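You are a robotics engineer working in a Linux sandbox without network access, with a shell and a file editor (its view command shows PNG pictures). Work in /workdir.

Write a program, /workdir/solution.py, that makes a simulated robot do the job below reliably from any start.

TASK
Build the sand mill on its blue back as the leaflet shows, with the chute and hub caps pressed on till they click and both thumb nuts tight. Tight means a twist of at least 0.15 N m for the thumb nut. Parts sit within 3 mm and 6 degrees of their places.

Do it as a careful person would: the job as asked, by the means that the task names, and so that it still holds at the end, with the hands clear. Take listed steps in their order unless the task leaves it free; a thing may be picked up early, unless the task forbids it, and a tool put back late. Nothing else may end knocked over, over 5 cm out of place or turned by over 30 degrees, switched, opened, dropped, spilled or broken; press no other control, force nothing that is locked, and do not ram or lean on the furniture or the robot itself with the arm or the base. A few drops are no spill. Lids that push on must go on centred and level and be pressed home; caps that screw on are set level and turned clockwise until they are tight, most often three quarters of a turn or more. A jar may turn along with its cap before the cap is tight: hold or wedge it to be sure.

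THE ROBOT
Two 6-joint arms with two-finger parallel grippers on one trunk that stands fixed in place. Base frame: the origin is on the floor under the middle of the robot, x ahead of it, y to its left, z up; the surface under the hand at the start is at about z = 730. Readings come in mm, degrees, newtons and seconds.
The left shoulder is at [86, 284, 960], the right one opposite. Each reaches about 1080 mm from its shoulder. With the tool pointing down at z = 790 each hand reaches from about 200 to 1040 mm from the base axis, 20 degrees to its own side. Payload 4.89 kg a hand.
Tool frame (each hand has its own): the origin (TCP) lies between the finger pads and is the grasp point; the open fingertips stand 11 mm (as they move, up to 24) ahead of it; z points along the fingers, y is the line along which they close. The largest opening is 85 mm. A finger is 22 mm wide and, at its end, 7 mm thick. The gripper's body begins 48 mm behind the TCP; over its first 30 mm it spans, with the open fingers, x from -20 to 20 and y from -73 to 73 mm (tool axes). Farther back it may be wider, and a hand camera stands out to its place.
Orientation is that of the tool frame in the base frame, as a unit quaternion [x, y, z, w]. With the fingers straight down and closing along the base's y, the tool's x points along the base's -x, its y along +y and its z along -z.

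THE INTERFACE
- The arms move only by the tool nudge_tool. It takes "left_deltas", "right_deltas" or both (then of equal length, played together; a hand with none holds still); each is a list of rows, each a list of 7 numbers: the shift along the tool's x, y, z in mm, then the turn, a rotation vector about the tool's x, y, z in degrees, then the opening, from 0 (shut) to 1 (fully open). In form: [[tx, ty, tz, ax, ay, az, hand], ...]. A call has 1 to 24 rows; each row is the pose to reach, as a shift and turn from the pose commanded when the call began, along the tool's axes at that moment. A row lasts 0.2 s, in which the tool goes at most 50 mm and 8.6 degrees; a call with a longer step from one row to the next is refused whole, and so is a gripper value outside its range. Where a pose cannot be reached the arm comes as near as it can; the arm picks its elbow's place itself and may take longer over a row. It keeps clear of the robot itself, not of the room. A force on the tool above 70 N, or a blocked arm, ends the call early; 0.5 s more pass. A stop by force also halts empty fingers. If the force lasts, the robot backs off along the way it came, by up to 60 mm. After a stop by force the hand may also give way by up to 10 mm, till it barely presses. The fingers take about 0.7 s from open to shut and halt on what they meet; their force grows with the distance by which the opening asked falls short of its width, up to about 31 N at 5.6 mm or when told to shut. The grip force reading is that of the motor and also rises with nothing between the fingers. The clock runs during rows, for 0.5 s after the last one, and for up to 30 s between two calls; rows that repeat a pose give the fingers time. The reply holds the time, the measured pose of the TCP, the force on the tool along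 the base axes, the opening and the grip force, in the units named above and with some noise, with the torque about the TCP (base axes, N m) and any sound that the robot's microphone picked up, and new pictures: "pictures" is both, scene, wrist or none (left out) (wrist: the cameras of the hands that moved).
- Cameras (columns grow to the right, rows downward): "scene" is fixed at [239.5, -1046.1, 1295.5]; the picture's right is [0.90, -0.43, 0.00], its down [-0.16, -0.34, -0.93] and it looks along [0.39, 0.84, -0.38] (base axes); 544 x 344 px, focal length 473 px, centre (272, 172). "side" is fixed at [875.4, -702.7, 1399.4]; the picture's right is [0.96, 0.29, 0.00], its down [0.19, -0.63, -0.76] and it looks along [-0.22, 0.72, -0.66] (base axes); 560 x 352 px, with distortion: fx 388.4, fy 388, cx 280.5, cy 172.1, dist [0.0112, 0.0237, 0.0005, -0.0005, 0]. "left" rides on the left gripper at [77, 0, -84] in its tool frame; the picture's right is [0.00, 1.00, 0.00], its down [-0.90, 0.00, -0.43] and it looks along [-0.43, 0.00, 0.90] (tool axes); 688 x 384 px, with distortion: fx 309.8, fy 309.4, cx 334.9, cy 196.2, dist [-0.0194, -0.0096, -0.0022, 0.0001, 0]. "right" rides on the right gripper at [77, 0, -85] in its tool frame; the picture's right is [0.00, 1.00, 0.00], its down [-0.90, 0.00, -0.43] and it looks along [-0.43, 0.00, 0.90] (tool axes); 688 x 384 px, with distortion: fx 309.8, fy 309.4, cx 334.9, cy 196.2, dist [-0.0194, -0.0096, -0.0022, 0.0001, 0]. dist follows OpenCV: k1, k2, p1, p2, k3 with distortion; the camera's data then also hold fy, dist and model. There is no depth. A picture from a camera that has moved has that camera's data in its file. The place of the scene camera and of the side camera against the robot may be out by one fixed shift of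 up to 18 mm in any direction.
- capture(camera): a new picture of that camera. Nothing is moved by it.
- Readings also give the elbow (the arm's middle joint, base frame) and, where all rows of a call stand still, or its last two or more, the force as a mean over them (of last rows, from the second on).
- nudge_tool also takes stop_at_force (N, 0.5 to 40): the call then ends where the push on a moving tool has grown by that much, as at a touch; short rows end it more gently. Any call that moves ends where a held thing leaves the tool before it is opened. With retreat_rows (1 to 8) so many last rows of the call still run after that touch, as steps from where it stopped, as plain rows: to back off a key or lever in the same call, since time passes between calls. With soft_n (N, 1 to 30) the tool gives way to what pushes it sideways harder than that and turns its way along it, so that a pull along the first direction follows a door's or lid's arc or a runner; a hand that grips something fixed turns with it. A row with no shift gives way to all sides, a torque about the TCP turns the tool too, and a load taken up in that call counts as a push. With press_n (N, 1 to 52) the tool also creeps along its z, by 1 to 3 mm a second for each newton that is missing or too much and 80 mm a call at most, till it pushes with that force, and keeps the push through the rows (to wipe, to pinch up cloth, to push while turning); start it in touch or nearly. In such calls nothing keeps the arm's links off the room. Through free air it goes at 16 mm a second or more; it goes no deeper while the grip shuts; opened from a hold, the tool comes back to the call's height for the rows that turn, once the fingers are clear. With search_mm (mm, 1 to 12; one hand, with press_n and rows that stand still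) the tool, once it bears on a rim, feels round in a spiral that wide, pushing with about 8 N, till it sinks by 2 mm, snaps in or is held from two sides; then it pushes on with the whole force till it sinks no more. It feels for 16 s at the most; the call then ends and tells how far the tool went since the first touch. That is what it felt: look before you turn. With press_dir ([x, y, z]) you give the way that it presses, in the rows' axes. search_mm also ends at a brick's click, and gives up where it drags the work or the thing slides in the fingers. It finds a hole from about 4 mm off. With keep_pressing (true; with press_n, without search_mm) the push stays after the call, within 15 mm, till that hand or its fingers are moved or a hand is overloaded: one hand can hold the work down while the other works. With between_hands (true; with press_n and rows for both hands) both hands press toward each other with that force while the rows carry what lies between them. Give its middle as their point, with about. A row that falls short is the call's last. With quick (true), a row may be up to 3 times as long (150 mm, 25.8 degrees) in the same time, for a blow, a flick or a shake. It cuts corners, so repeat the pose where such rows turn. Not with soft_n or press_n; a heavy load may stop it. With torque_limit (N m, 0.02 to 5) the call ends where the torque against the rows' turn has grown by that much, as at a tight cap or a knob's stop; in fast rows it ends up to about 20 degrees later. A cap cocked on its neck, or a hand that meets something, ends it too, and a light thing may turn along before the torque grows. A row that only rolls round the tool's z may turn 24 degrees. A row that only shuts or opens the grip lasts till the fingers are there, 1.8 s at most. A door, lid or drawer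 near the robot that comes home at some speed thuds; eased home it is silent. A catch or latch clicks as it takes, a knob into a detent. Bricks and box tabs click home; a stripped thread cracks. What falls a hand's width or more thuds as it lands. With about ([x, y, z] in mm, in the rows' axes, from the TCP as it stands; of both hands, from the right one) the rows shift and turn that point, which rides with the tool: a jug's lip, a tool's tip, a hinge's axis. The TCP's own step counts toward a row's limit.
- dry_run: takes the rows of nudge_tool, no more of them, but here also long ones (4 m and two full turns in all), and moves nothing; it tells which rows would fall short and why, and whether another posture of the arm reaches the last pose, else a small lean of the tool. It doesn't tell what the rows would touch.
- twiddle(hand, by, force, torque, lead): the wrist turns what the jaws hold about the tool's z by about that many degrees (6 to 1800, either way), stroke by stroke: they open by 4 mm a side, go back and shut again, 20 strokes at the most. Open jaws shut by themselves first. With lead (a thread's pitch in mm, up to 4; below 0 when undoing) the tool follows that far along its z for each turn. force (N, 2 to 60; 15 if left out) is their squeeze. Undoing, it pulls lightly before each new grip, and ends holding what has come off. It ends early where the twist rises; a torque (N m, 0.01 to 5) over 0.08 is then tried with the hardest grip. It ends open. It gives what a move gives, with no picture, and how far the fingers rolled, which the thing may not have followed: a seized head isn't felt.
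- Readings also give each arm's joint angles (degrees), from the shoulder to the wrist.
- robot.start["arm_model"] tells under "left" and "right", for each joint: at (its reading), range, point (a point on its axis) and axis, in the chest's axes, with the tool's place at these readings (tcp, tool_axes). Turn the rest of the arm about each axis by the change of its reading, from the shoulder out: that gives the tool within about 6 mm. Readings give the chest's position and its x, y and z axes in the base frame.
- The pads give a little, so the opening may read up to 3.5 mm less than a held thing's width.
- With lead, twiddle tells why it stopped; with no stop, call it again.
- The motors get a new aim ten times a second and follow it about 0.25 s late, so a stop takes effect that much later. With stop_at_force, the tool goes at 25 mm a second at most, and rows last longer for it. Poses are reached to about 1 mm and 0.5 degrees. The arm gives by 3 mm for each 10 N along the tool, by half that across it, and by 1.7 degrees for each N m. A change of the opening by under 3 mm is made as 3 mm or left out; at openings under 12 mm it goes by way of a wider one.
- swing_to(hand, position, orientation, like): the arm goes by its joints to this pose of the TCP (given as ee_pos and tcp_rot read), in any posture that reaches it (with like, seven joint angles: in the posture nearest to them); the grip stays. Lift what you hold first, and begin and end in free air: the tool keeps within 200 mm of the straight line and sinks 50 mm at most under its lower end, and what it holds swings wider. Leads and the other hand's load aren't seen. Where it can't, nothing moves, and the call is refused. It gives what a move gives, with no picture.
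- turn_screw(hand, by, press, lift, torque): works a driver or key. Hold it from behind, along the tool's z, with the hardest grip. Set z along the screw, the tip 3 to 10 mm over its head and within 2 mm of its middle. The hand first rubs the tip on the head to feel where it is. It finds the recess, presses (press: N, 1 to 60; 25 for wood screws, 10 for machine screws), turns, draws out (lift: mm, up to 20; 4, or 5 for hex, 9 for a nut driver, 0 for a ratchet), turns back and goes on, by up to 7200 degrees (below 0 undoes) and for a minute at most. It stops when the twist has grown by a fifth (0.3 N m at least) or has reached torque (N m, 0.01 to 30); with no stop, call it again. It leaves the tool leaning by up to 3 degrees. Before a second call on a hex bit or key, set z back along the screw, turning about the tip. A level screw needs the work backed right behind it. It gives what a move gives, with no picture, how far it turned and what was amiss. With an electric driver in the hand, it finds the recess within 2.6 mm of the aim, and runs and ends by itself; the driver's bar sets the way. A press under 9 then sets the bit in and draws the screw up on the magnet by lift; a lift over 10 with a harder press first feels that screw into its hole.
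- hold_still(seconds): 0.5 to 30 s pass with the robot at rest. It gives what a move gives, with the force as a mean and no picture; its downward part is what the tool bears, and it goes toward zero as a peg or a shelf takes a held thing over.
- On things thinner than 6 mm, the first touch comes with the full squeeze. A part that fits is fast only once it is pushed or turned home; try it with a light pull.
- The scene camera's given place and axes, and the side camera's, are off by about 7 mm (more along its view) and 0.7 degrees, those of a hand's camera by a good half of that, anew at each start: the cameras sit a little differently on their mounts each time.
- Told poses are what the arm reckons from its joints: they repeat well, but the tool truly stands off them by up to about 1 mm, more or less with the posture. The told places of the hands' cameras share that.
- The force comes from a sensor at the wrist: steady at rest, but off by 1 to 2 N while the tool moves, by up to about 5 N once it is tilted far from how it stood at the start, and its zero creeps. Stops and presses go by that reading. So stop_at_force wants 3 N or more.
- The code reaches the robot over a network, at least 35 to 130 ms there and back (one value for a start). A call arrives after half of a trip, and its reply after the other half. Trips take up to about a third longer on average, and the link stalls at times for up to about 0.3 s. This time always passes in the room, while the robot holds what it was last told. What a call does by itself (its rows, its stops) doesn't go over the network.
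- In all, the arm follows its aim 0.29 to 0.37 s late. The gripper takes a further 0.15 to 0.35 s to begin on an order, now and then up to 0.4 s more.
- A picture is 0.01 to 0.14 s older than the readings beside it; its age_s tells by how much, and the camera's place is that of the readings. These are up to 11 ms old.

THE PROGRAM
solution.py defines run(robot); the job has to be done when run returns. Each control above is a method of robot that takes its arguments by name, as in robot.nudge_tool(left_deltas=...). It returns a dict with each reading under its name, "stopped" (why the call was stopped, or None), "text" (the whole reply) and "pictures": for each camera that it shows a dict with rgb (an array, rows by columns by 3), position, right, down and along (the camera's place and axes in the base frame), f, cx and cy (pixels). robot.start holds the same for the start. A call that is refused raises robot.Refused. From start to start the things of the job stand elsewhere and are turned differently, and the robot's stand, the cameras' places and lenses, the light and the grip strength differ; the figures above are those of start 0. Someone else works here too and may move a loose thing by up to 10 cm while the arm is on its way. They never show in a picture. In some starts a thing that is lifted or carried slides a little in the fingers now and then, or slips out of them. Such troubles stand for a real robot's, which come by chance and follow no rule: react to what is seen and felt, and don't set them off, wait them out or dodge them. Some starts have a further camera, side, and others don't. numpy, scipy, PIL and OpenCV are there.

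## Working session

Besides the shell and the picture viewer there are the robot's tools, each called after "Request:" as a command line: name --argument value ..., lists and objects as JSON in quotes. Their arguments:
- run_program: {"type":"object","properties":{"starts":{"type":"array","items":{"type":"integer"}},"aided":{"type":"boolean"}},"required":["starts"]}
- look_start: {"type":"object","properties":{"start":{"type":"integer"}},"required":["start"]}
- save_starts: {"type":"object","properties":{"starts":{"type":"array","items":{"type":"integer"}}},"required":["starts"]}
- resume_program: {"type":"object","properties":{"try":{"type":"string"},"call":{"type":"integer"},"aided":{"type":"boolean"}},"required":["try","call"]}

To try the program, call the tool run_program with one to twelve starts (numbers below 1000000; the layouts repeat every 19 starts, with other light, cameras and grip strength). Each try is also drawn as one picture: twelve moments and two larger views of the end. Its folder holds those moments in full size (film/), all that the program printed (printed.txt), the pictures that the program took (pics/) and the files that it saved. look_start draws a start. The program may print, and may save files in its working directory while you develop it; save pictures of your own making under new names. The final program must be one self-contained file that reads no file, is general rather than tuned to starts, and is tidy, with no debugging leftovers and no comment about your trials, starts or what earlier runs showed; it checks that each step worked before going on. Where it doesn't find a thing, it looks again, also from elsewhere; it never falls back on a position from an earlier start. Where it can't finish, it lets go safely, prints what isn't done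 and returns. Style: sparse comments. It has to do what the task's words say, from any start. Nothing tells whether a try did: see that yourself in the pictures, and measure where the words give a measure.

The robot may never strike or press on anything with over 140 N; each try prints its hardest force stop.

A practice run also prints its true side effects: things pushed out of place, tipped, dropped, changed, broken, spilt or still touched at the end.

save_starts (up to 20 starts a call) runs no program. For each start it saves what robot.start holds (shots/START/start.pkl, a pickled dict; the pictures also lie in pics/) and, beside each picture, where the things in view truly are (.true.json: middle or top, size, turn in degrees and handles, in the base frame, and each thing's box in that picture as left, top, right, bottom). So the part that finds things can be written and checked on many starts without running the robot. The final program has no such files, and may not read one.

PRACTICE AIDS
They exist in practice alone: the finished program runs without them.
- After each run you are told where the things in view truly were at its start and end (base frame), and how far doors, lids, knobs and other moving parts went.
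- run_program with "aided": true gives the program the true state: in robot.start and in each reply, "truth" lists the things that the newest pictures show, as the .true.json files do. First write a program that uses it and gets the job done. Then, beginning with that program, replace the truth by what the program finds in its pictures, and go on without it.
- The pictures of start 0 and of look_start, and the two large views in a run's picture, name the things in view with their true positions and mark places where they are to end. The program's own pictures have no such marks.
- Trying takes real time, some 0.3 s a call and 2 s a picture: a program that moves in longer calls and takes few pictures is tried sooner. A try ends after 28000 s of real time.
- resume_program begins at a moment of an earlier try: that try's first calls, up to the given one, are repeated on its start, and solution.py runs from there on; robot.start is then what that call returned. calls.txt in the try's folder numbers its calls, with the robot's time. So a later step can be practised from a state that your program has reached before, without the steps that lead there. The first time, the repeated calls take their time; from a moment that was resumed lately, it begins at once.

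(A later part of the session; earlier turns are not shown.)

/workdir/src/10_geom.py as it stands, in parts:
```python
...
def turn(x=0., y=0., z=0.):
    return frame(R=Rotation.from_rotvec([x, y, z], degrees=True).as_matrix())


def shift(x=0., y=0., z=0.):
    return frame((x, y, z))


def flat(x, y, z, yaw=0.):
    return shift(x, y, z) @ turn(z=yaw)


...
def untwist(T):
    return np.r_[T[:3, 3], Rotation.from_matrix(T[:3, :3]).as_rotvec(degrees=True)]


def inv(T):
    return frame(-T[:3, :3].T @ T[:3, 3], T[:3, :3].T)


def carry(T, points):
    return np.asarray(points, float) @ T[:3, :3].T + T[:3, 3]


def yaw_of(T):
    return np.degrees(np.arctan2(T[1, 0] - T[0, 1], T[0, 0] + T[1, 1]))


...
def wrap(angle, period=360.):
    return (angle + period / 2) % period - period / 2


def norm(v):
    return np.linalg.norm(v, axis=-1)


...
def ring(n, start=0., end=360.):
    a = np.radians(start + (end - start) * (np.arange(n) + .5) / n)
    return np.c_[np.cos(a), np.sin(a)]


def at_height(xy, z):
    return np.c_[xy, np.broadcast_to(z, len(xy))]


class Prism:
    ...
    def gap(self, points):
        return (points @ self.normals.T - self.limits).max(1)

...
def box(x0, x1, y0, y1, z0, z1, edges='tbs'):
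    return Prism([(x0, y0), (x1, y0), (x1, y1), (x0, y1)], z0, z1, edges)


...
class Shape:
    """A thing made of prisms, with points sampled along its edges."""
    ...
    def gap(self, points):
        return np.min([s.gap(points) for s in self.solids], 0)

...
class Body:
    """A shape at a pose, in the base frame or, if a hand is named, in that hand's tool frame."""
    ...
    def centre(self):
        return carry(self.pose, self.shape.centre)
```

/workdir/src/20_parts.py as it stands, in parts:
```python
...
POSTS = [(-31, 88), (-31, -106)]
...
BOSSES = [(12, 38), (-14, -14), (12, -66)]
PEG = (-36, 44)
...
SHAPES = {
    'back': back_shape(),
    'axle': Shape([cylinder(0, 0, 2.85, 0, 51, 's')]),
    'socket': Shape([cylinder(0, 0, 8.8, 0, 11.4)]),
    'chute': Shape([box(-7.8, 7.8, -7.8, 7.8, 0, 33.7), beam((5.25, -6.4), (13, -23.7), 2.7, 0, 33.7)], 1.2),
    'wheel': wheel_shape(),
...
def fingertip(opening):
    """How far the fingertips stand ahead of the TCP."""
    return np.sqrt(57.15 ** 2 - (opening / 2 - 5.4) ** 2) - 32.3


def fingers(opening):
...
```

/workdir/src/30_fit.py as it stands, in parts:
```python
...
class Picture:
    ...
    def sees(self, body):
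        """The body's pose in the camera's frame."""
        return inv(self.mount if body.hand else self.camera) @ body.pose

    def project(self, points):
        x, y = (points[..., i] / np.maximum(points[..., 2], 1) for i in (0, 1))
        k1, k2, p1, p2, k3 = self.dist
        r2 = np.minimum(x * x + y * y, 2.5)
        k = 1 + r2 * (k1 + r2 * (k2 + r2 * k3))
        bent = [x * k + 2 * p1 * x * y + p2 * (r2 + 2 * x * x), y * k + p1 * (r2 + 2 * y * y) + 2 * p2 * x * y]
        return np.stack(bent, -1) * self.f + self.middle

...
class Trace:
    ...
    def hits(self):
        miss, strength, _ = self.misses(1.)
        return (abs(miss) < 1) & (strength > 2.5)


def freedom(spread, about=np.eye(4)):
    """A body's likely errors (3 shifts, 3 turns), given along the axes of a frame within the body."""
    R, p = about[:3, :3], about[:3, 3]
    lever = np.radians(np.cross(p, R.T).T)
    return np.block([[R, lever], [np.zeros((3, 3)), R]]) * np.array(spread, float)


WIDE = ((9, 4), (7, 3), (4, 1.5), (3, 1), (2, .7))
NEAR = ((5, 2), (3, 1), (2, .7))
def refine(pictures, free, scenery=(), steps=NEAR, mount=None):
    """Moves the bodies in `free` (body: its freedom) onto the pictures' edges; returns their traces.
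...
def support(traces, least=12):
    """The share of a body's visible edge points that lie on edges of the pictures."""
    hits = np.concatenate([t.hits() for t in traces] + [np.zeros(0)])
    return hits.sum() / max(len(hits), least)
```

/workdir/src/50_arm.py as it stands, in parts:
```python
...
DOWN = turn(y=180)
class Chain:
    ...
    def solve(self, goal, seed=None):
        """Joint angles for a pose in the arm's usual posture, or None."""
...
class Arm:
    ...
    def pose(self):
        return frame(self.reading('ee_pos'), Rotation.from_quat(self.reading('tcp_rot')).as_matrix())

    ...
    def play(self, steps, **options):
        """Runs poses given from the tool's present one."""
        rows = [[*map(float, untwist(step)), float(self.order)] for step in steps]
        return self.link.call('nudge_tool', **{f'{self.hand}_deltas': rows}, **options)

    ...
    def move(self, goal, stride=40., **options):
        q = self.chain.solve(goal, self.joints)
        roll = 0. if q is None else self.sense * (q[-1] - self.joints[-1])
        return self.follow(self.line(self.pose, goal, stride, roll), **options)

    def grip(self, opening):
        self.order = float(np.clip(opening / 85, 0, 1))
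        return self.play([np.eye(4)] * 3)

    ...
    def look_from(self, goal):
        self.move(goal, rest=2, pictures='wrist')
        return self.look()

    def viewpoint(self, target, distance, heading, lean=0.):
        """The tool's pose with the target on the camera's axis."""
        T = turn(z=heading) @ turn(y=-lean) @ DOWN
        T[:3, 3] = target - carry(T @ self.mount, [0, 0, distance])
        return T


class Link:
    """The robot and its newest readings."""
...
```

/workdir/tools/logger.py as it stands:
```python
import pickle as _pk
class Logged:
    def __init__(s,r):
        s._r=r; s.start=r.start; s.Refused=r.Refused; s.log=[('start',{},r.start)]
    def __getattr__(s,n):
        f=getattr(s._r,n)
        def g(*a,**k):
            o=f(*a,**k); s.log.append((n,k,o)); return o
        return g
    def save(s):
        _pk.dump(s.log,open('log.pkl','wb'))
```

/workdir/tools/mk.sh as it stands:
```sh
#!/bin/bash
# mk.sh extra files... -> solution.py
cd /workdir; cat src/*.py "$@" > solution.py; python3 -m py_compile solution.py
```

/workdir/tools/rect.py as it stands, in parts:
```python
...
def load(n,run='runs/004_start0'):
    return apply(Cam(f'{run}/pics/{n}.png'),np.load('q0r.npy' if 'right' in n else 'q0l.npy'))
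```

View /workdir/v/s.png

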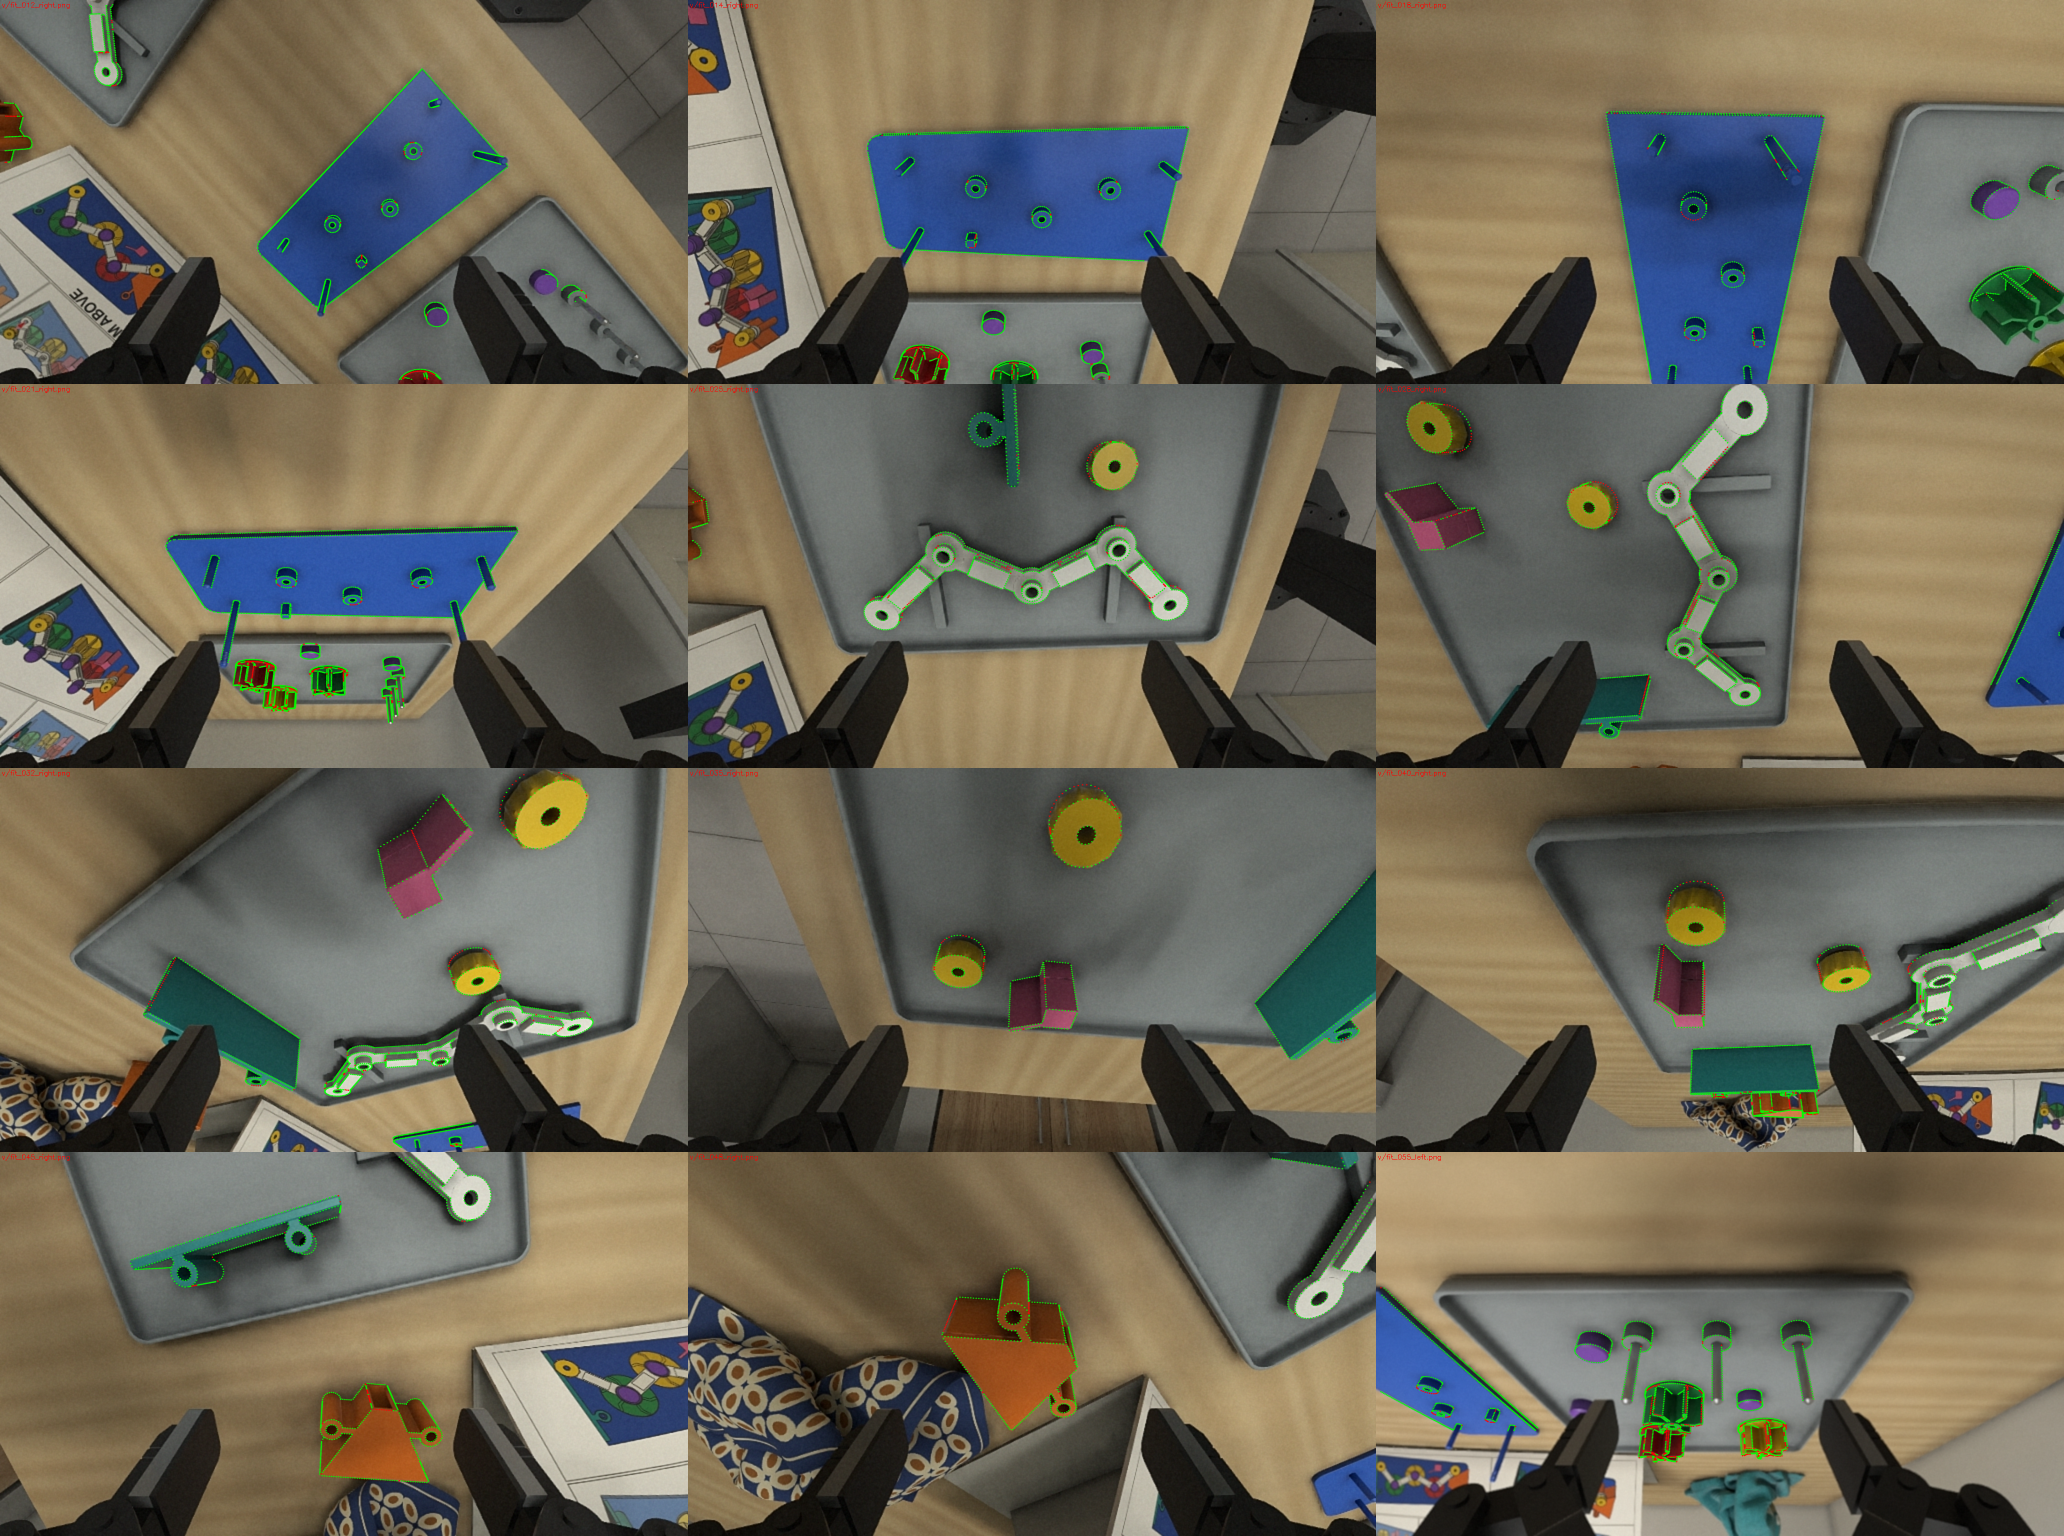

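```bash
cd /workdir && cat > tools/exp3.py <<'E'
import time,traceback,pickle,os
def run(robot):
    robot=Logged(robot); t=time.time()
    try: main(robot)
    except Exception: traceback.print_exc()
    finally: robot.save(); print('real',time.time()-t)
def draw(p,traces,name,s=2):
    im=cv2.resize(p.rgb[...,::-1],None,fx=s,fy=s,interpolation=cv2.INTER_CUBIC)
    for t in traces:
        if not len(t.uv) or t.picture is not p: continue
        uv=p.project(carry(p.sees(t.body),t.points))
        for u,h in zip((uv+.5)*s-.5,t.hits()): cv2.circle(im,tuple(np.round(u*16).astype(int)),10,(0,255,0) if h else (0,0,255),-1,cv2.LINE_AA,4)
    cv2.imwrite(name+'.jpg',im)
OFF={'sand mill back':('back',0,0),'cross bar':('bar',10,9),'sand chute':('chute',-3.3,8.2),'sand hopper':('hopper',0,-9),'mill foot':('foot',0,3.5),'thumb nut':('nut',0,0),'hub cap':('cap',0,0),'steel axle':('axle',0,0),'wheel':('wheel',0,0)}
def truth(T):
    out=[]
    for t in T:
        k=OFF.get(t['name'],OFF['wheel'] if 'wheel' in t['name'] else None)
        if k:
            b=Body(SHAPES[k[0]],flat(*t['centre'][:2],t['foot_top_z'][0]+(k[0]=='bar'),t['yaw'])@shift(k[1],k[2])); b.kind=k[0]; b.name=t['name']; out.append(b)
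    return out
def short(arm):
    r=arm.link.reply; h=arm.hand
    base=('time','left_','right_','chest','left j','right j','stops so')
    extra=' | '.join(l[:150] for l in r['text'].split('\n') if not l.startswith(base))
    return f"t{r['time']} {r[h+'_ee_pos']} F{r[h+'_contact_force']} T{r[h+'_torque']} w{r[h+'_gripper_width']} g{r[h+'_grip_force']} {extra}"
LEVEL=freedom([4,4,0,0,0,4]); N=[0]
def fit(p,free,scen,steps=NEAR,tag=''):
    old={b:b.pose.copy() for b in free}
    tr=refine([p],free,scen,steps); N[0]+=1
    for b in free: print('  fit',N[0],tag,b.kind,untwist(inv(old[b])@b.pose).round(2),round(support(tr[b]),2),sum(len(t.uv) for t in tr[b]))
    draw(p,sum(tr.values(),[]),f'f{N[0]:02d}_{tag}')
    return tr
def calib(arm,back,S,heads):
    c=carry(back.pose,[0,0,4])
    arm.move(flat(c[0]-60,c[1],930)@DOWN)
    ps=[arm.look_from(arm.viewpoint(c,d,a,l)) for d,a,l in((260,0,0),(190,heads[0],0),(190,0,20),(190,heads[1],0))]
    m0=arm.mount
    back.pose[2,3]=730
    tr=refine(ps,{back:freedom([5,5,.1,.05,.05,3])},S,((16,8),(12,6))+WIDE,mount=freedom([4,4,10,.5,.5,.5]))
    arm.mount=ps[0].mount; print('calib',untwist(inv(m0)@arm.mount).round(2),untwist(back.pose).round(2),support(tr[back]))
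def G(x,y,z,yaw): return flat(x,y,z,yaw)@DOWN
def hand_shape(opening):
    return Shape(fingers(opening).solids+[box(-20,20,-73,73,-78,-48,''),box(-40,40,-45,45,-170,-78,''),box(45,105,-25,25,-115,-58,'')],20)
def clearance(T,opening,S,skip):
    H=hand_shape(opening); best=99
    for b in S:
        if b is skip or b.hand or norm(b.centre[:2]-T[:2,3])>b.shape.size+130: continue
        pts=np.vstack([b.shape.points]+[b.shape.rounded[:,:3]+at_height(b.shape.rounded[:,3:]*d,0) for d in ring(6)])
        best=min(best,H.gap(carry(inv(T)@b.pose,pts)).min())
    return best
def rib(i):
    k=[POSTS[0],*BOSSES,POSTS[1]]; a,b=np.array(k[i]),np.array(k[i+1]); m=(a+b)/2; d=b-a
    return m[0],m[1],np.degrees(np.arctan2(d[1],d[0]))
ROUND=range(0,360,15)
GR={'axle':[(G(0,0,32,a),6,22) for a in ROUND],
    'chute':[(G(0,4,16,a),15.6,32) for a in (90,-90)],
    'wheel':[(G(0,0,12,101.2+a),51,63) for a in range(0,360,60)],
    'hopper':[(G(0,0,20,a),76,85) for a in (90,-90)],
    'foot':[(G(0,-11.55,22,a),4.7,20) for a in (0,180)],
    'bar':[(G(*rib(i)[:2],-1,rib(i)[2]+a),14.9,30) for i in (1,2) for a in (0,180)],
    'nut':[(G(0,0,3,a),24.5,40) for a in ROUND],
    'cap':[(G(0,0,3,a),22,36) for a in ROUND]}
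SYM={'axle':ROUND,'wheel':ROUND,'nut':ROUND,'cap':ROUND}
def plan(arm,part,back,seat,S):
    picks=[]
    for g,w,o in GR[part.kind]:
        T=part.pose@g@shift(z=-fingertip(w)); q=arm.chain.solve(T)
        if q is not None: picks.append((min(clearance(T,o,S,part),6)-abs(wrap(yaw_of(T@inv(DOWN))))/90,g,w,o))
    picks.sort(key=lambda x:-x[0]); best=None
    for s,g,w,o in picks[:1 if part.kind in SYM else 9]:
        for a in SYM.get(part.kind,[0]):
            T=back.pose@seat@turn(z=a)@g@shift(z=-fingertip(w)); q=arm.chain.solve(T)
            if q is None: continue
            v=s+min(clearance(T,o,S,part),6)-abs(wrap(yaw_of(T@inv(DOWN))))/90
            if best is None or v>best[0]: best=(v,g,w,o,seat@turn(z=a))
    print('PLAN',part.name,round(best[0],1)); return best[1:]
def retruth(arm,part):
    for b in truth(arm.link.reply.get('truth') or []):
        if b.name==part.name and part.kind not in('axle','cap','nut') and norm(b.pose[:2,3]-part.pose[:2,3])>4:
            print('MOVED',part.name); part.pose=b.pose; return True
    if part.kind in('cap','nut'):
        c=[b for b in truth(arm.link.reply.get('truth') or []) if b.name==part.name and b.pose[2,3]<740]
        if c:
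            b=min(c,key=lambda b:norm(b.pose[:2,3]-part.pose[:2,3]))
            if norm(b.pose[:2,3]-part.pose[:2,3])>4: print('MOVED',part.name); part.pose=b.pose; return True
def pick(arm,part,back,seat0,S):
    for i in range(2):
        g,width,opening,seat=plan(arm,part,back,seat0,S)
        head=yaw_of(part.pose@g@inv(DOWN))
        p=arm.pose; p[2,3]=max(p[2,3],880); arm.move(p)
        T=part.pose@g@shift(z=-fingertip(width)); arm.order=1
        v=shift(z=max(70,860-T[2,3]))@T
        p=arm.look_from(v)
        if not retruth(arm,part): break
    fit(p,{part:LEVEL if part.kind!='bar' else freedom([3,3,1,2,2,3])},S,WIDE,'look')
    T=part.pose@g@shift(z=-fingertip(width))
    arm.order=opening/85
    arm.move(shift(z=50)@T,rest=3); arm.move(T,12,rest=2)
    print('at grasp err',untwist(inv(T)@arm.pose).round(2),short(arm))
    held=inv(arm.pose)@part.pose
    arm.grip(0); print('gripped',short(arm))
    arm.move(shift(z=20)@arm.pose,8)
    p=arm.pose; p[2,3]=885; arm.move(p); print('lifted',short(arm))
    held[1,3]=(inv(T)@part.pose)[1,3]
    part.pose,part.hand=held,arm.hand
    return seat,opening
def hover(arm,part,back,S,seat,z,n=2):
    for i in range(n):
        goal=back.pose@shift(z=z)@seat@inv(part.pose)
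        if i==0:
            g=goal.copy(); g[2,3]=max(g[2,3],885); arm.move(g)
        p=arm.look_from(goal)
        at=inv(part.pose)@shift(z=15)
        fit(p,{back:freedom([2,2,0,0,0,1]),part:freedom([1,.5,.5,.5,1.5,1.5],at)},S,NEAR,'hover')
        print('  off',untwist(inv(back.pose@shift(z=z)@seat)@arm.pose@part.pose).round(2))
def rel(arm,part,back,seat): return untwist(inv(back.pose@seat)@arm.pose@part.pose).round(2)
def lower(arm,part,back,seat,z,force=5,stride=4):
    arm.move(back.pose@shift(z=z)@seat@inv(part.pose),stride,stop_at_force=force)
    print('lowered',rel(arm,part,back,seat),short(arm))
def press(arm,part,back,seat,n,rows=8):
    arm.play([np.eye(4)]*rows,press_n=n); print('pressed',n,rel(arm,part,back,seat),short(arm))
def release(arm,part,opening,back,S,seat):
    part.pose,part.hand=arm.pose@part.pose,None
    arm.grip(opening); print('released',short(arm))
    p=arm.pose; p[2,3]+=45; arm.move(p,15); arm.order=1; p[2,3]=max(p[2,3],870)
    p=arm.look_from(p)
    fit(p,{back:freedom([2,2,0,0,0,1]),part:freedom([1,1,2,1,1,2])},S,NEAR,'after')
    print('  seat',untwist(inv(back.pose@seat)@part.pose).round(2))
    for t in arm.link.reply['truth']:
        if t['name']==part.name and norm(np.array(t['centre'])-part.centre)<30: print('  TRUTH',t)
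def save(robot,tag,S,arms):
    print('CHECKPOINT',tag,len(robot.log)-1)
    pickle.dump(([(b.kind,b.name,b.pose,b.hand) for b in S],{a.hand:(a.mount,a.order) for a in arms}),open(f'ck_{tag}.pkl','wb'))
def boot(robot,run=None,tag=None):
    if run:
        first=pickle.load(open('/workdir/shots/%s/start.pkl'%run.split('start')[1],'rb'))
        st=robot.start; robot.start=first
    link=Link(robot); L,R=Arm(link,'left'),Arm(link,'right')
    if not run: return link,L,R,truth(robot.start['truth'])
    link.reply=dict(st,pictures={})
    rows,m=pickle.load(open(f'/workdir/runs/{run}/ck_{tag}.pkl','rb')); S=[]
    for k,n,p,h in rows: b=Body(SHAPES[k],p,h); b.kind,b.name=k,n; S.append(b)
    for a in (L,R): a.mount,a.order=m[a.hand]
    return link,L,R,S
def park(arm):
    p=arm.pose; p[2,3]=max(p[2,3],900); arm.move(p); arm.move(flat(600,400 if arm.hand=='left' else -400,980)@DOWN)
E
cat > tools/m3.py <<'E'
def main(robot):
    link,L,R,S=boot(robot); get=lambda k:[b for b in S if b.kind==k]
    back=get('back')[0]
    park(L); calib(R,back,S,(80,-80)); park(R); calib(L,back,S,(80,-80))
    for ax,b in zip(get('axle'),BOSSES):
        seat,o=pick(L,ax,back,shift(*b,5),S); hover(L,ax,back,S,seat,11,1); lower(L,ax,back,seat,-3); release(L,ax,o,back,S,seat)
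    park(L); save(robot,'axles',S,(L,R))
    c=get('chute')[0]
    seat,o=pick(R,c,back,shift(*PEG,4),S); hover(R,c,back,S,seat,16); lower(R,c,back,seat,-3)
    for n in (10,20,35): press(R,c,back,seat,n)
    release(R,c,o,back,S,seat); park(R); save(robot,'chute',S,(L,R))
    for col,b in zip(('red','yellow','green'),BOSSES):
        w=[x for x in S if col in x.name][0]
        seat,o=pick(L,w,back,shift(*b,12),S); hover(L,w,back,S,seat,50); lower(L,w,back,seat,-3); release(L,w,o,back,S,seat)
    park(L); save(robot,'wheels',S,(L,R))
    for k,y in (('hopper',88),('foot',-106)):
        w=get(k)[0]
        seat,o=pick(R,w,back,shift(0,y,4),S); hover(R,w,back,S,seat,65); lower(R,w,back,seat,-3); release(R,w,o,back,S,seat)
    save(robot,'foot',S,(L,R))
    w=get('bar')[0]
    seat,o=pick(R,w,back,shift(0,0,45),S); hover(R,w,back,S,seat,24); lower(R,w,back,seat,-3); release(R,w,o,back,S,seat)
    save(robot,'bar',S,(L,R))
E
tools/mk.sh tools/logger.py tools/exp3.py tools/m3.py
```

```text
(no output)
```

Request:
run_program --starts '[1]' --aided true

```text
start 1: the program ran to its end; ended at 270 s after 133 calls; force stops 0; side effects: none; picture: runs/007_start1/film.png
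truly, at the start (base frame, mm): sand mill back middle [732.0, 129.0, 762.0], turned 73.0 degrees; cross bar middle [761.0, -145.0, 748.0], turned -73.0 degrees; steel axle middle [673.0, 441.0, 760.0], turned -90.0 degrees; red paddle wheel middle [843.0, 291.0, 749.0], turned -90.0 degrees; steel axle middle [673.0, 391.0, 760.0], turned -90.0 degrees; yellow paddle wheel middle [846.0, 441.0, 749.0], turned -73.0 degrees; steel axle middle [673.0, 341.0, 760.0], turned -90.0 degrees; green paddle wheel middle [841.0, 365.0, 749.0], turned -179.0 degrees; sand hopper middle [883.0, -204.0, 754.0], turned 113.0 degrees; mill foot middle [807.0, -255.0, 754.0], turned -73.0 degrees; hub cap middle [766.0, 439.0, 740.0], turned 136.0 degrees; hub cap middle [775.0, 262.0, 740.0], turned -161.0 degrees; hub cap middle [717.0, 291.0, 740.0], turned 81.0 degrees; sand chute middle [757.0, -310.0, 751.0], turned -73.0 degrees; thumb nut middle [756.0, -224.0, 741.0], turned 9.0 degrees; thumb nut middle [711.0, -313.0, 741.0], turned -73.0 degrees
truly, at the end (base frame, mm): sand mill back middle [734.0, 129.0, 762.0], turned 73.0 degrees; cross bar middle [761.0, -145.0, 748.0], turned -73.0 degrees; steel axle middle [701.0, 152.0, 761.0], turned -92.0 degrees; red paddle wheel middle [701.0, 151.0, 758.0], turned -174.0 degrees; steel axle middle [743.0, 112.0, 761.0], turned -95.0 degrees; yellow paddle wheel middle [742.0, 112.0, 758.0], turned -107.0 degrees; steel axle middle [776.0, 123.0, 743.0], turned -96.0 degrees; green paddle wheel middle [809.0, 121.0, 761.0], turned -161.0 degrees; sand hopper middle [641.0, 158.0, 755.0], turned 73.0 degrees; mill foot middle [807.0, -255.0, 754.0], turned -73.0 degrees; hub cap middle [766.0, 439.0, 740.0], turned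 136.0 degrees; hub cap middle [775.0, 262.0, 740.0], turned -161.0 degrees; hub cap middle [717.0, 291.0, 740.0], turned 81.0 degrees; sand chute middle [690.0, 109.0, 752.0], turned 75.0 degrees; thumb nut middle [756.0, -224.0, 741.0], turned 9.0 degrees; thumb nut middle [711.0, -313.0, 741.0], turned -73.0 degrees
1] w62.7 g0.1 
  fit 25 after back [ 0.2   0.37 -0.   -0.   -0.   -0.05] 1.0 380
  fit 25 after wheel [-0.52  0.16 -0.51  0.55  0.05 -0.84] 0.34 560
  seat [-0.99  0.53  6.01  0.59 -0.06 -0.84]
  TRUTH {'name': 'green paddle wheel', 'centre': [809.0, 121.0, 761.0], 'size': [52.0, 52.0, 30.0], 'yaw': -161.0, 'tilt': 31, 'foot_top_z': [732.0, 790.0]}
CHECKPOINT wheels 119
PLAN sand hopper 11.6
  fit 26 look hopper [0.45 0.31 0.   0.   0.   0.38] 0.83 389
at grasp err [ 0.2  -0.14 -0.16 -0.11 -0.02 -0.05] t250.1 [890.7, -200.4, 768.8] F[0.1, -0.1, 0.3] T[0.01, -0.01, 0.01] w85.1 g0.0 
gripped t251.9 [890.7, -200.4, 769.2] F[-0.3, 0.1, 3.4] T[0.1, 0.04, 0.01] w75.9 g38.6 
lifted t254.9 [890.2, -199.9, 885.7] F[-0.1, 0.1, 0.0] T[0.0, -0.05, -0.02] w75.9 g38.8 
  fit 27 hover back [ 1.31  0.45 -0.   -0.   -0.    0.21] 0.9 237
  fit 27 hover hopper [-0.07 -0.09 -0.42  0.04 -0.09 -0.07] 0.81 361
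  off [-1.56 -0.17 -0.09  0.02 -0.   -0.17]
  fit 28 hover back [ 0.1  -0.13 -0.   -0.    0.   -0.03] 0.95 241
  fit 28 hover hopper [-0.   -0.01 -0.03  0.01  0.01  0.  ] 0.79 361
  off [ 0.37 -0.37 -0.32  0.03  0.01 -0.14]
lowered [ 0.69 -0.02  0.68  0.03  0.01 -0.14] t265.5 [649.1, 155.7, 770.0] F[0.0, -0.2, 0.8] T[0.05, -0.02, 0.01] w75.9 g38.3 stopped in row 18 (right hand): the force on the tool changed by as much as was asked; the commanded pose now lies on the row's line, as far along as 
released t267.0 [649.1, 155.7, 770.0] F[-0.3, 0.1, 0.4] T[-0.01, -0.05, 0.0] w85.1 g0.0 
  fit 29 after back [-0.03  0.05  0.    0.   -0.   -0.03] 0.98 439
  fit 29 after hopper [-0.15 -0.14  0.83 -0.67 -0.21  0.09] 0.87 382
  seat [ 0.53 -0.21  1.51 -0.64 -0.2  -0.02]
  TRUTH {'name': 'sand hopper', 'centre': [641.0, 158.0, 755.0], 'size': [76.0, 50.0, 41.0], 'yaw': 73.0, 'tilt': 0, 'foot_top_z': [735.0, 776.0]}
Traceback (most recent call last):
  File "solution.py", line 616, in run
    try: main(robot)
         ~~~~^^^^^^^
  File "solution.py", line 777, in main
    seat,o=pick(R,w,back,shift(0,y,4),S); hover(R,w,back,S,seat,65); lower(R,w,back,seat,-3); release(R,w,o,back,S,seat)
           ~~~~^^^^^^^^^^^^^^^^^^^^^^^^^
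  File "solution.py", line 701, in pick
    g,width,opening,seat=plan(arm,part,back,seat0,S)
                         ~~~~^^^^^^^^^^^^^^^^^^^^^^^
  File "solution.py", line 689, in plan
    print('PLAN',part.name,round(best[0],1)); return best[1:]
                                 ~~~~^^^
TypeError: 'NoneType' object is not subscriptable
real 325.66539883613586
```

```bash
cd /workdir && cut -c1-260 runs/007_start1/printed.txt | head -150
```

```text
calib [2.28 0.16 4.45 0.19 0.07 0.13] [ 7.3175e+02  1.2895e+02  7.3002e+02 -0.0000e+00  2.0000e-02  7.3520e+01] 0.9446064139941691
calib [-0.51  3.74  5.26 -0.24  0.11  0.27] [7.3164e+02 1.2796e+02 7.3001e+02 2.0000e-02 5.0000e-02 7.3340e+01] 0.9419354838709677
PLAN steel axle 12.0
  fit 1 look axle [ 1.01  0.52  0.    0.    0.   -0.  ] 0.83 66
at grasp err [-0.58  0.11 -0.5   0.    0.    0.46] t48.1 [674.1, 440.1, 791.3] F[0.2, 0.0, 0.0] T[0.0, 0.02, -0.02] w22.0 g0.2 
gripped t50.0 [674.0, 440.1, 791.4] F[0.3, 0.1, 0.0] T[-0.04, 0.03, -0.01] w5.9 g37.3 
lifted t52.7 [674.0, 439.7, 885.7] F[0.4, 0.2, 0.0] T[-0.04, 0.05, -0.01] w5.9 g36.9 
  fit 2 hover back [ 0.12  0.1  -0.    0.    0.   -0.  ] 0.96 430
  fit 2 hover axle [-0.35  0.16 -0.    0.04 -0.21 -0.05] 0.76 50
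  off [-0.29  0.26 -0.13  0.09 -0.09 -0.1 ]
lowered [ 0.    0.48  0.07  0.09 -0.09 -0.1 ] t58.6 [699.5, 150.0, 792.4] F[0.1, 0.0, 0.7] T[0.02, 0.0, 0.01] w5.9 g37.1 stopped in row 5 (left hand): the force on the tool changed by as much as was asked; the commanded pose now lies on the row's line, as far 
released t60.3 [699.5, 150.0, 792.4] F[0.2, -0.1, 0.1] T[0.02, -0.01, 0.02] w22.0 g0.1 
  fit 3 after back [-0.22 -0.11  0.    0.   -0.   -0.02] 0.95 805
  fit 3 after axle [-0.07  0.04  0.   -0.02  0.16 -0.  ] 0.69 58
  seat [-0.29  0.46  0.07  0.07  0.07 -0.08]
  TRUTH {'name': 'steel axle', 'centre': [699.0, 151.0, 761.0], 'size': [6.0, 6.0, 52.0], 'yaw': -92.0, 'tilt': 0, 'foot_top_z': [735.0, 787.0]}
PLAN steel axle 12.0
  fit 4 look axle [ 1.13  0.64  0.    0.    0.   -0.  ] 0.76 66
at grasp err [ 0.44  0.13 -0.3  -0.23 -0.11 -0.23] t72.0 [673.2, 390.0, 791.1] F[0.4, 0.2, 0.3] T[-0.01, 0.03, -0.02] w22.0 g0.0 
gripped t73.8 [673.2, 390.0, 791.1] F[0.5, 0.3, 0.3] T[-0.04, 0.03, -0.01] w5.9 g37.1 
lifted t76.6 [673.4, 390.0, 884.8] F[-0.1, -0.4, -0.5] T[0.04, -0.02, 0.0] w5.9 g37.3 
  fit 5 hover back [ 0.1  -0.04  0.   -0.   -0.    0.12] 0.9 324
  fit 5 hover axle [-0.27  0.18 -0.    0.08 -0.07  0.02] 0.8 50
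  off [-0.03  0.51 -0.3   0.25 -0.17 -0.13]
lowered [ 0.26  0.63 -0.    0.25 -0.17  0.32] t82.4 [741.0, 109.9, 792.1] F[0.2, 0.3, 0.3] T[-0.06, -0.01, 0.0] w5.9 g37.2 stopped in row 5 (left hand): the force on the tool changed by as much as was asked; the commanded pose now lies on the row's line, as fa
released t84.1 [741.0, 109.9, 792.1] F[0.0, 0.4, -0.2] T[-0.05, 0.01, 0.02] w22.0 g0.1 
  fit 6 after back [-0.37 -0.42  0.   -0.   -0.   -0.07] 0.94 665
  fit 6 after axle [-0.05  0.05 -0.   -0.02  0.37 -0.  ] 0.74 58
  seat [-0.28  0.39 -0.    0.22  0.2   0.39]
  TRUTH {'name': 'steel axle', 'centre': [741.0, 111.0, 761.0], 'size': [6.0, 6.0, 52.0], 'yaw': -91.0, 'tilt': 0, 'foot_top_z': [735.0, 787.0]}
PLAN steel axle 12.0
  fit 7 look axle [ 1.1  -1.02  0.    0.    0.    0.  ] 0.76 66
at grasp err [ 0.08 -0.2   0.3   0.11 -0.23 -0.46] t95.8 [671.9, 339.7, 790.5] F[0.1, 0.3, 0.2] T[-0.05, -0.01, 0.0] w21.6 g0.1 
gripped t97.7 [671.9, 339.6, 790.5] F[0.1, 0.3, 0.2] T[-0.04, -0.02, 0.01] w5.9 g37.5 
lifted t100.4 [672.3, 339.2, 885.6] F[0.2, -0.2, -0.6] T[0.04, 0.01, -0.02] w5.9 g36.7 
  fit 8 hover back [ 0.21  0.42  0.    0.   -0.   -0.04] 0.97 328
  fit 8 hover axle [-0.05  0.26 -0.    0.14 -0.02  0.  ] 0.56 66
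  off [-0.41  1.61 -0.25  0.3  -0.12  0.18]
lowered [-0.11  1.72  7.95  0.3  -0.12  0.18] t105.8 [799.6, 120.6, 799.4] F[0.0, 0.1, 0.8] T[-0.06, 0.04, 0.01] w5.9 g36.9 stopped in row 3 (left hand): the force on the tool changed by as much as was asked; the commanded pose now lies on the row's line, as f
released t107.4 [799.6, 120.6, 799.4] F[0.5, 0.3, -0.2] T[-0.05, 0.05, 0.01] w22.0 g0.0 
  fit 9 after back [-0.24 -0.3  -0.    0.   -0.   -0.05] 0.92 462
  fit 9 after axle [ 0.    0.    0.   -0.    0.02 -0.  ] 0.18 66
  seat [-0.47  1.51  7.95  0.3  -0.1   0.23]
CHECKPOINT axles 55
PLAN sand chute 10.0
  fit 10 look chute [-0.46  0.71  0.    0.    0.    0.11] 0.98 185
at grasp err [-0.35 -0.03  0.3  -0.03  0.23  0.09] t126.4 [767.9, -302.7, 774.5] F[-0.1, 0.3, 0.3] T[-0.02, -0.03, 0.01] w31.9 g0.1 
gripped t128.3 [767.9, -302.7, 774.5] F[-0.1, 0.0, 0.3] T[0.0, -0.02, 0.0] w16.1 g38.4 
lifted t131.2 [768.9, -302.4, 885.6] F[0.1, 0.2, -0.1] T[-0.02, 0.0, -0.01] w16.1 g38.9 
  fit 11 hover back [ 1.4   0.9  -0.   -0.    0.    0.33] 0.88 395
  fit 11 hover chute [ 0.07  0.06 -0.17 -0.19  0.14 -0.93] 0.71 128
  off [-1.33 -0.69 -0.32 -0.18  0.54 -1.  ]
  fit 12 hover back [-0.15 -0.17  0.   -0.    0.   -0.16] 0.92 393
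  fit 12 hover chute [-0.05 -0.04 -0.04 -0.06  0.   -0.05] 0.68 128
  off [-0.01  0.11 -0.27 -0.26 -0.04 -0.56]
lowered [ 0.03 -0.44  1.93 -0.16  0.09  0.14] t140.7 [676.1, 107.7, 776.7] F[0.1, -0.2, 0.8] T[0.04, -0.01, 0.0] w16.1 g39.1 stopped in row 6 (right hand): the force on the tool changed by as much as was asked; the commanded pose now lies on the row's line, as
pressed 10 [ 0.68 -0.65  1.73 -0.26 -0.04  0.14] t143.0 [676.4, 108.2, 776.5] F[-1.7, -1.2, 9.7] T[-0.02, 0.02, -0.01] w16.1 g38.6 
pressed 20 [ 0.43 -0.51  0.93 -0.26 -0.04  0.14] t145.2 [676.2, 108.0, 775.7] F[-3.0, -1.3, 18.3] T[-0.06, 0.08, 0.0] w16.1 g38.0 heard: snap
pressed 35 [ 1.23 -1.24  0.57 -0.71 -0.11  0.14] t147.5 [676.8, 108.6, 775.3] F[-5.1, -4.7, 32.8] T[-0.14, 0.13, 0.0] w16.1 g38.9 
released t150.2 [677.0, 108.7, 775.5] F[0.0, -0.2, 0.0] T[0.03, -0.01, 0.0] w31.7 g0.1 
  fit 13 after back [ 1.36 -1.06  0.    0.    0.    0.02] 0.95 849
  fit 13 after chute [0.19 0.37 1.83 0.34 0.05 0.54] 0.97 184
  seat [ 0.07  0.22  2.39 -0.37 -0.06  0.65]
  TRUTH {'name': 'sand chute', 'centre': [690.0, 108.0, 752.0], 'size': [22.0, 33.0, 34.0], 'yaw': 75.0, 'tilt': 0, 'foot_top_z': [735.0, 769.0]}
CHECKPOINT chute 75
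PLAN red paddle wheel 11.0
  fit 14 look wheel [1.31 0.19 0.   0.   0.   0.02] 0.93 580
at grasp err [-0.39  0.34  0.2   0.    0.    0.2 ] t166.2 [843.5, 290.1, 767.0] F[0.0, 0.1, 0.0] T[-0.02, 0.0, 0.0] w62.7 g0.0 
gripped t167.8 [843.5, 290.1, 767.3] F[0.2, 0.0, -0.1] T[-0.01, 0.02, -0.01] w51.3 g38.7 
lifted t170.8 [843.5, 289.8, 885.3] F[0.1, 0.2, -0.9] T[-0.05, -0.01, -0.01] w50.4 g36.4 
  fit 15 hover back [-1.03 -0.57  0.    0.   -0.   -0.13] 0.97 555
  fit 15 hover wheel [-0.06  0.28 -0.28  0.66  0.01  0.15] 0.42 508
  off [-0.36 -0.38 -0.61  0.91  0.3   0.2 ]
  fit 16 hover back [-0.27 -0.14  0.    0.    0.    0.11] 0.98 553
  fit 16 hover wheel [ 0.06  0.06 -0.13 -0.1  -0.07 -0.07] 0.41 499
  off [-0.19 -0.3   0.37 -0.17 -0.24 -0.44]
lowered [-0.21  0.75  0.57  0.17  0.24  0.03] t180.2 [700.6, 149.8, 776.0] F[0.7, 0.2, 0.6] T[-0.05, 0.09, 0.01] w50.4 g36.2 stopped in row 15 (left hand): the force on the tool changed by as much as was asked; the commanded pose now lies on the row's line, as
released t181.9 [700.6, 149.8, 776.0] F[0.3, 0.2, 0.0] T[-0.06, 0.04, 0.0] w63.1 g0.0 
  fit 17 after back [ 0.11  0.05  0.   -0.   -0.   -0.18] 0.95 823
  fit 17 after wheel [ 0.1  -0.07 -0.39  1.44  0.22 -3.79] 0.53 568
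  seat [ 0.    0.89  0.18  1.6   0.47 -3.59]
  TRUTH {'name': 'red paddle wheel', 'centre': [701.0, 151.0, 758.0], 'size': [52.0, 52.0, 30.0], 'yaw': -174.0, 'tilt': 0, 'foot_top_z': [743.0, 773.0]}
PLAN yellow paddle wheel 11.6
  fit 18 look wheel [ 1.7  -0.1   0.    0.    0.   -0.05] 0.94 581
at grasp err [ 0.07 -0.13  0.1   0.    0.    0.27] t193.7 [846.4, 439.2, 767.1] F[0.1, 0.2, -0.1] T[-0.03, 0.01, 0.01] w63.1 g0.0 
gripped t195.6 [846.5, 439.2, 767.4] F[0.3, 0.1, 2.4] T[0.02, 0.04, 0.01] w51.3 g38.7 
lifted t198.5 [847.0, 439.6, 885.0] F[0.5, 0.5, -0.7] T[-0.04, 0.07, -0.01] w51.3 g38.3 
  fit 19 hover back [-0.45 -0.35  0.   -0.   -0.    0.03] 0.98 331
  fit 19 hover wheel [ 0.15 -0.01 -0.22  0.23 -0.13 -0.05] 0.81 516
  off [-0.62 -0.31 -1.02  0.19 -0.25 -0.24]
  fit 20 hover back [ 0.4   0.26 -0.    0.    0.    0.08] 0.99 324
  fit 20 hover wheel [ 0.02  0.09 -0.04  0.11 -0.04 -0.03] 0.8 517
  off [ 0.46  0.92 -0.16  0.28  0.3  -0.24]
lowered [ 0.21 -0.32  1.24 -0.19  0.3  -0.24] t207.7 [742.5, 110.8, 776.6] F[-0.1, 0.3, 0.9] T[0.01, -0.02, 0.0] w51.3 g38.3 stopped in row 15 (left hand): the force on the tool changed by as much as was asked; the commanded pose now lies on the row's line, as
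released t209.4 [742.5, 110.8, 776.5] F[0.3, 0.5, 0.0] T[-0.03, 0.02, -0.01] w63.6 g0.0 
  fit 21 after back [-0.4   0.01  0.   -0.   -0.    0.01] 0.95 536
  fit 21 after wheel [0.23 0.02 0.57 1.2  0.1  0.13] 0.92 573
  seat [ 0.04 -0.29  1.81  1.    0.39 -0.12]
  TRUTH {'name': 'yellow paddle wheel', 'centre': [743.0, 112.0, 758.0], 'size': [52.0, 52.0, 30.0], 'yaw': -107.0, 'tilt': 1, 'foot_top_z': [742.0, 774.0]}
PLAN green paddle wheel 11.7
  fit 22 look wheel [-0.2   1.29  0.    0.    0.   -0.22] 0.91 580
at grasp err [-0.11  0.23  0.3   0.1  -0.13  0.28] t220.0 [841.4, 363.9, 766.9] F[0.7, 0.1, 0.1] T[0.0, 0.11, 0.0] w63.1 g0.1 
gripped t221.9 [841.4, 363.9, 767.1] F[0.7, -0.1, 0.0] T[0.03, 0.12, 0.0] w51.3 g38.6 
lifted t224.8 [840.8, 364.1, 885.2] F[0.4, 0.2, -0.4] T[-0.02, 0.05, -0.02] w51.3 g38.2 
  fit 23 hover back [ 0.23  0.03  0.   -0.   -0.   -0.08] 1.0 173
  fit 23 hover wheel [ 0.14 -0.03 -0.44  0.08  0.48  0.1 ] 0.81 515
  off [ 0.23 -0.09 -0.89 -0.05  0.43  0.48]
  fit 24 hover back [-0.06 -0.54 -0.    0.   -0.    0.03] 1.0 174
  fit 24 hover wheel [-0.18  0.06 -0.19  0.03  0.07 -0.05] 0.81 515
  off [ 0.53 -0.06 -0.08  0.38  0.26 -0.05]
lowered [-0.23  0.07  6.52  0.03 -0.11 -0.05] t233.4 [801.1, 120.8, 782.0] F[-0.4, 0.0, 1.8] T[-0.01, 0.0, 0.01] w51.3 g38.3 stopped in row 14 (left hand): the force on the tool changed by as much as was asked; the commanded pose now lies on the row's line, as
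released t235.1 [801.1, 120.8, 782.0] F[-0.1, 0.1, -0.2] T[-0.01, -0.03, 0.01] w62.7 g0.1 
  fit 25 after back [ 0.2   0.37 -0.   -0.   -0.   -0.05] 1.0 380
  fit 25 after wheel [-0.52  0.16 -0.51  0.55  0.05 -0.84] 0.34 560
  seat [-0.99  0.53  6.01  0.59 -0.06 -0.84]
  TRUTH {'name': 'green paddle wheel', 'centre': [809.0, 121.0, 761.0], 'size': [52.0, 52.0, 30.0], 'yaw': -161.0, 'tilt': 31, 'foot_top_z': [732.0, 790.0]}
CHECKPOINT wheels 119
PLAN sand hopper 11.6
  fit 26 look hopper [0.45 0.31 0.   0.   0.   0.38] 0.83 389
at grasp err [ 0.2  -0.14 -0.16 -0.11 -0.02 -0.05] t250.1 [890.7, -200.4, 768.8] F[0.1, -0.1, 0.3] T[0.01, -0.01, 0.01] w85.1 g0.0 
gripped t251.9 [890.7, -200.4, 769.2] F[-0.3, 0.1, 3.4] T[0.1, 0.04, 0.01] w75.9 g38.6 
lifted t254.9 [890.2, -199.9, 885.7] F[-0.1, 0.1, 0.0] T[0.0, -0.05, -0.02] w75.9 g38.8 
  fit 27 hover back [ 1.31  0.45 -0.   -0.   -0.    0.21] 0.9 237
  fit 27 hover hopper [-0.07 -0.09 -0.42  0.04 -0.09 -0.07] 0.81 361
  off [-1.56 -0.17 -0.09  0.02 -0.   -0.17]
  fit 28 hover back [ 0.1  -0.13 -0.   -0.    0.   -0.03] 0.95 241
  fit 28 hover hopper [-0.   -0.01 -0.03  0.01  0.01  0.  ] 0.79 361
  off [ 0.37 -0.37 -0.32  0.03  0.01 -0.14]
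lowered [ 0.69 -0.02  0.68  0.03  0.01 -0.14] t265.5 [649.1, 155.7, 770.0] F[0.0, -0.2, 0.8] T[0.05, -0.02, 0.01] w75.9 g38.3 stopped in row 18 (right hand): the force on the tool changed by as much as was asked; the commanded pose now lies on the row's line, 
released t267.0 [649.1, 155.7, 770.0] F[-0.3, 0.1, 0.4] T[-0.01, -0.05, 0.0] w85.1 g0.0 
  fit 29 after back [-0.03  0.05  0.    0.   -0.   -0.03] 0.98 439
  fit 29 after hopper [-0.15 -0.14  0.83 -0.67 -0.21  0.09] 0.87 382
  seat [ 0.53 -0.21  1.51 -0.64 -0.2  -0.02]
  TRUTH {'name': 'sand hopper', 'centre': [641.0, 158.0, 755.0], 'size': [76.0, 50.0, 41.0], 'yaw': 73.0, 'tilt': 0, 'foot_top_z': [735.0, 776.0]}
Traceback (most recent call last):
  File "solution.py", line 616, in run
    try: main(robot)
         ~~~~^^^^^^^
  File "solution.py", line 777, in main
    seat,o=pick(R,w,back,shift(0,y,4),S); hover(R,w,back,S,seat,65); lower(R,w,back,seat,-3); release(R,w,o,back,S,seat)
           ~~~~^^^^^^^^^^^^^^^^^^^^^^^^^
  File "solution.py", line 701, in pick
    g,width,opening,seat=plan(arm,part,back,seat0,S)
                         ~~~~^^^^^^^^^^^^^^^^^^^^^^^
  File "solution.py", line 689, in plan
    print('PLAN',part.name,round(best[0],1)); return best[1:]
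                                 ~~~~^^^
TypeError: 'NoneType' object is not subscriptable
real 325.66539883613586
```

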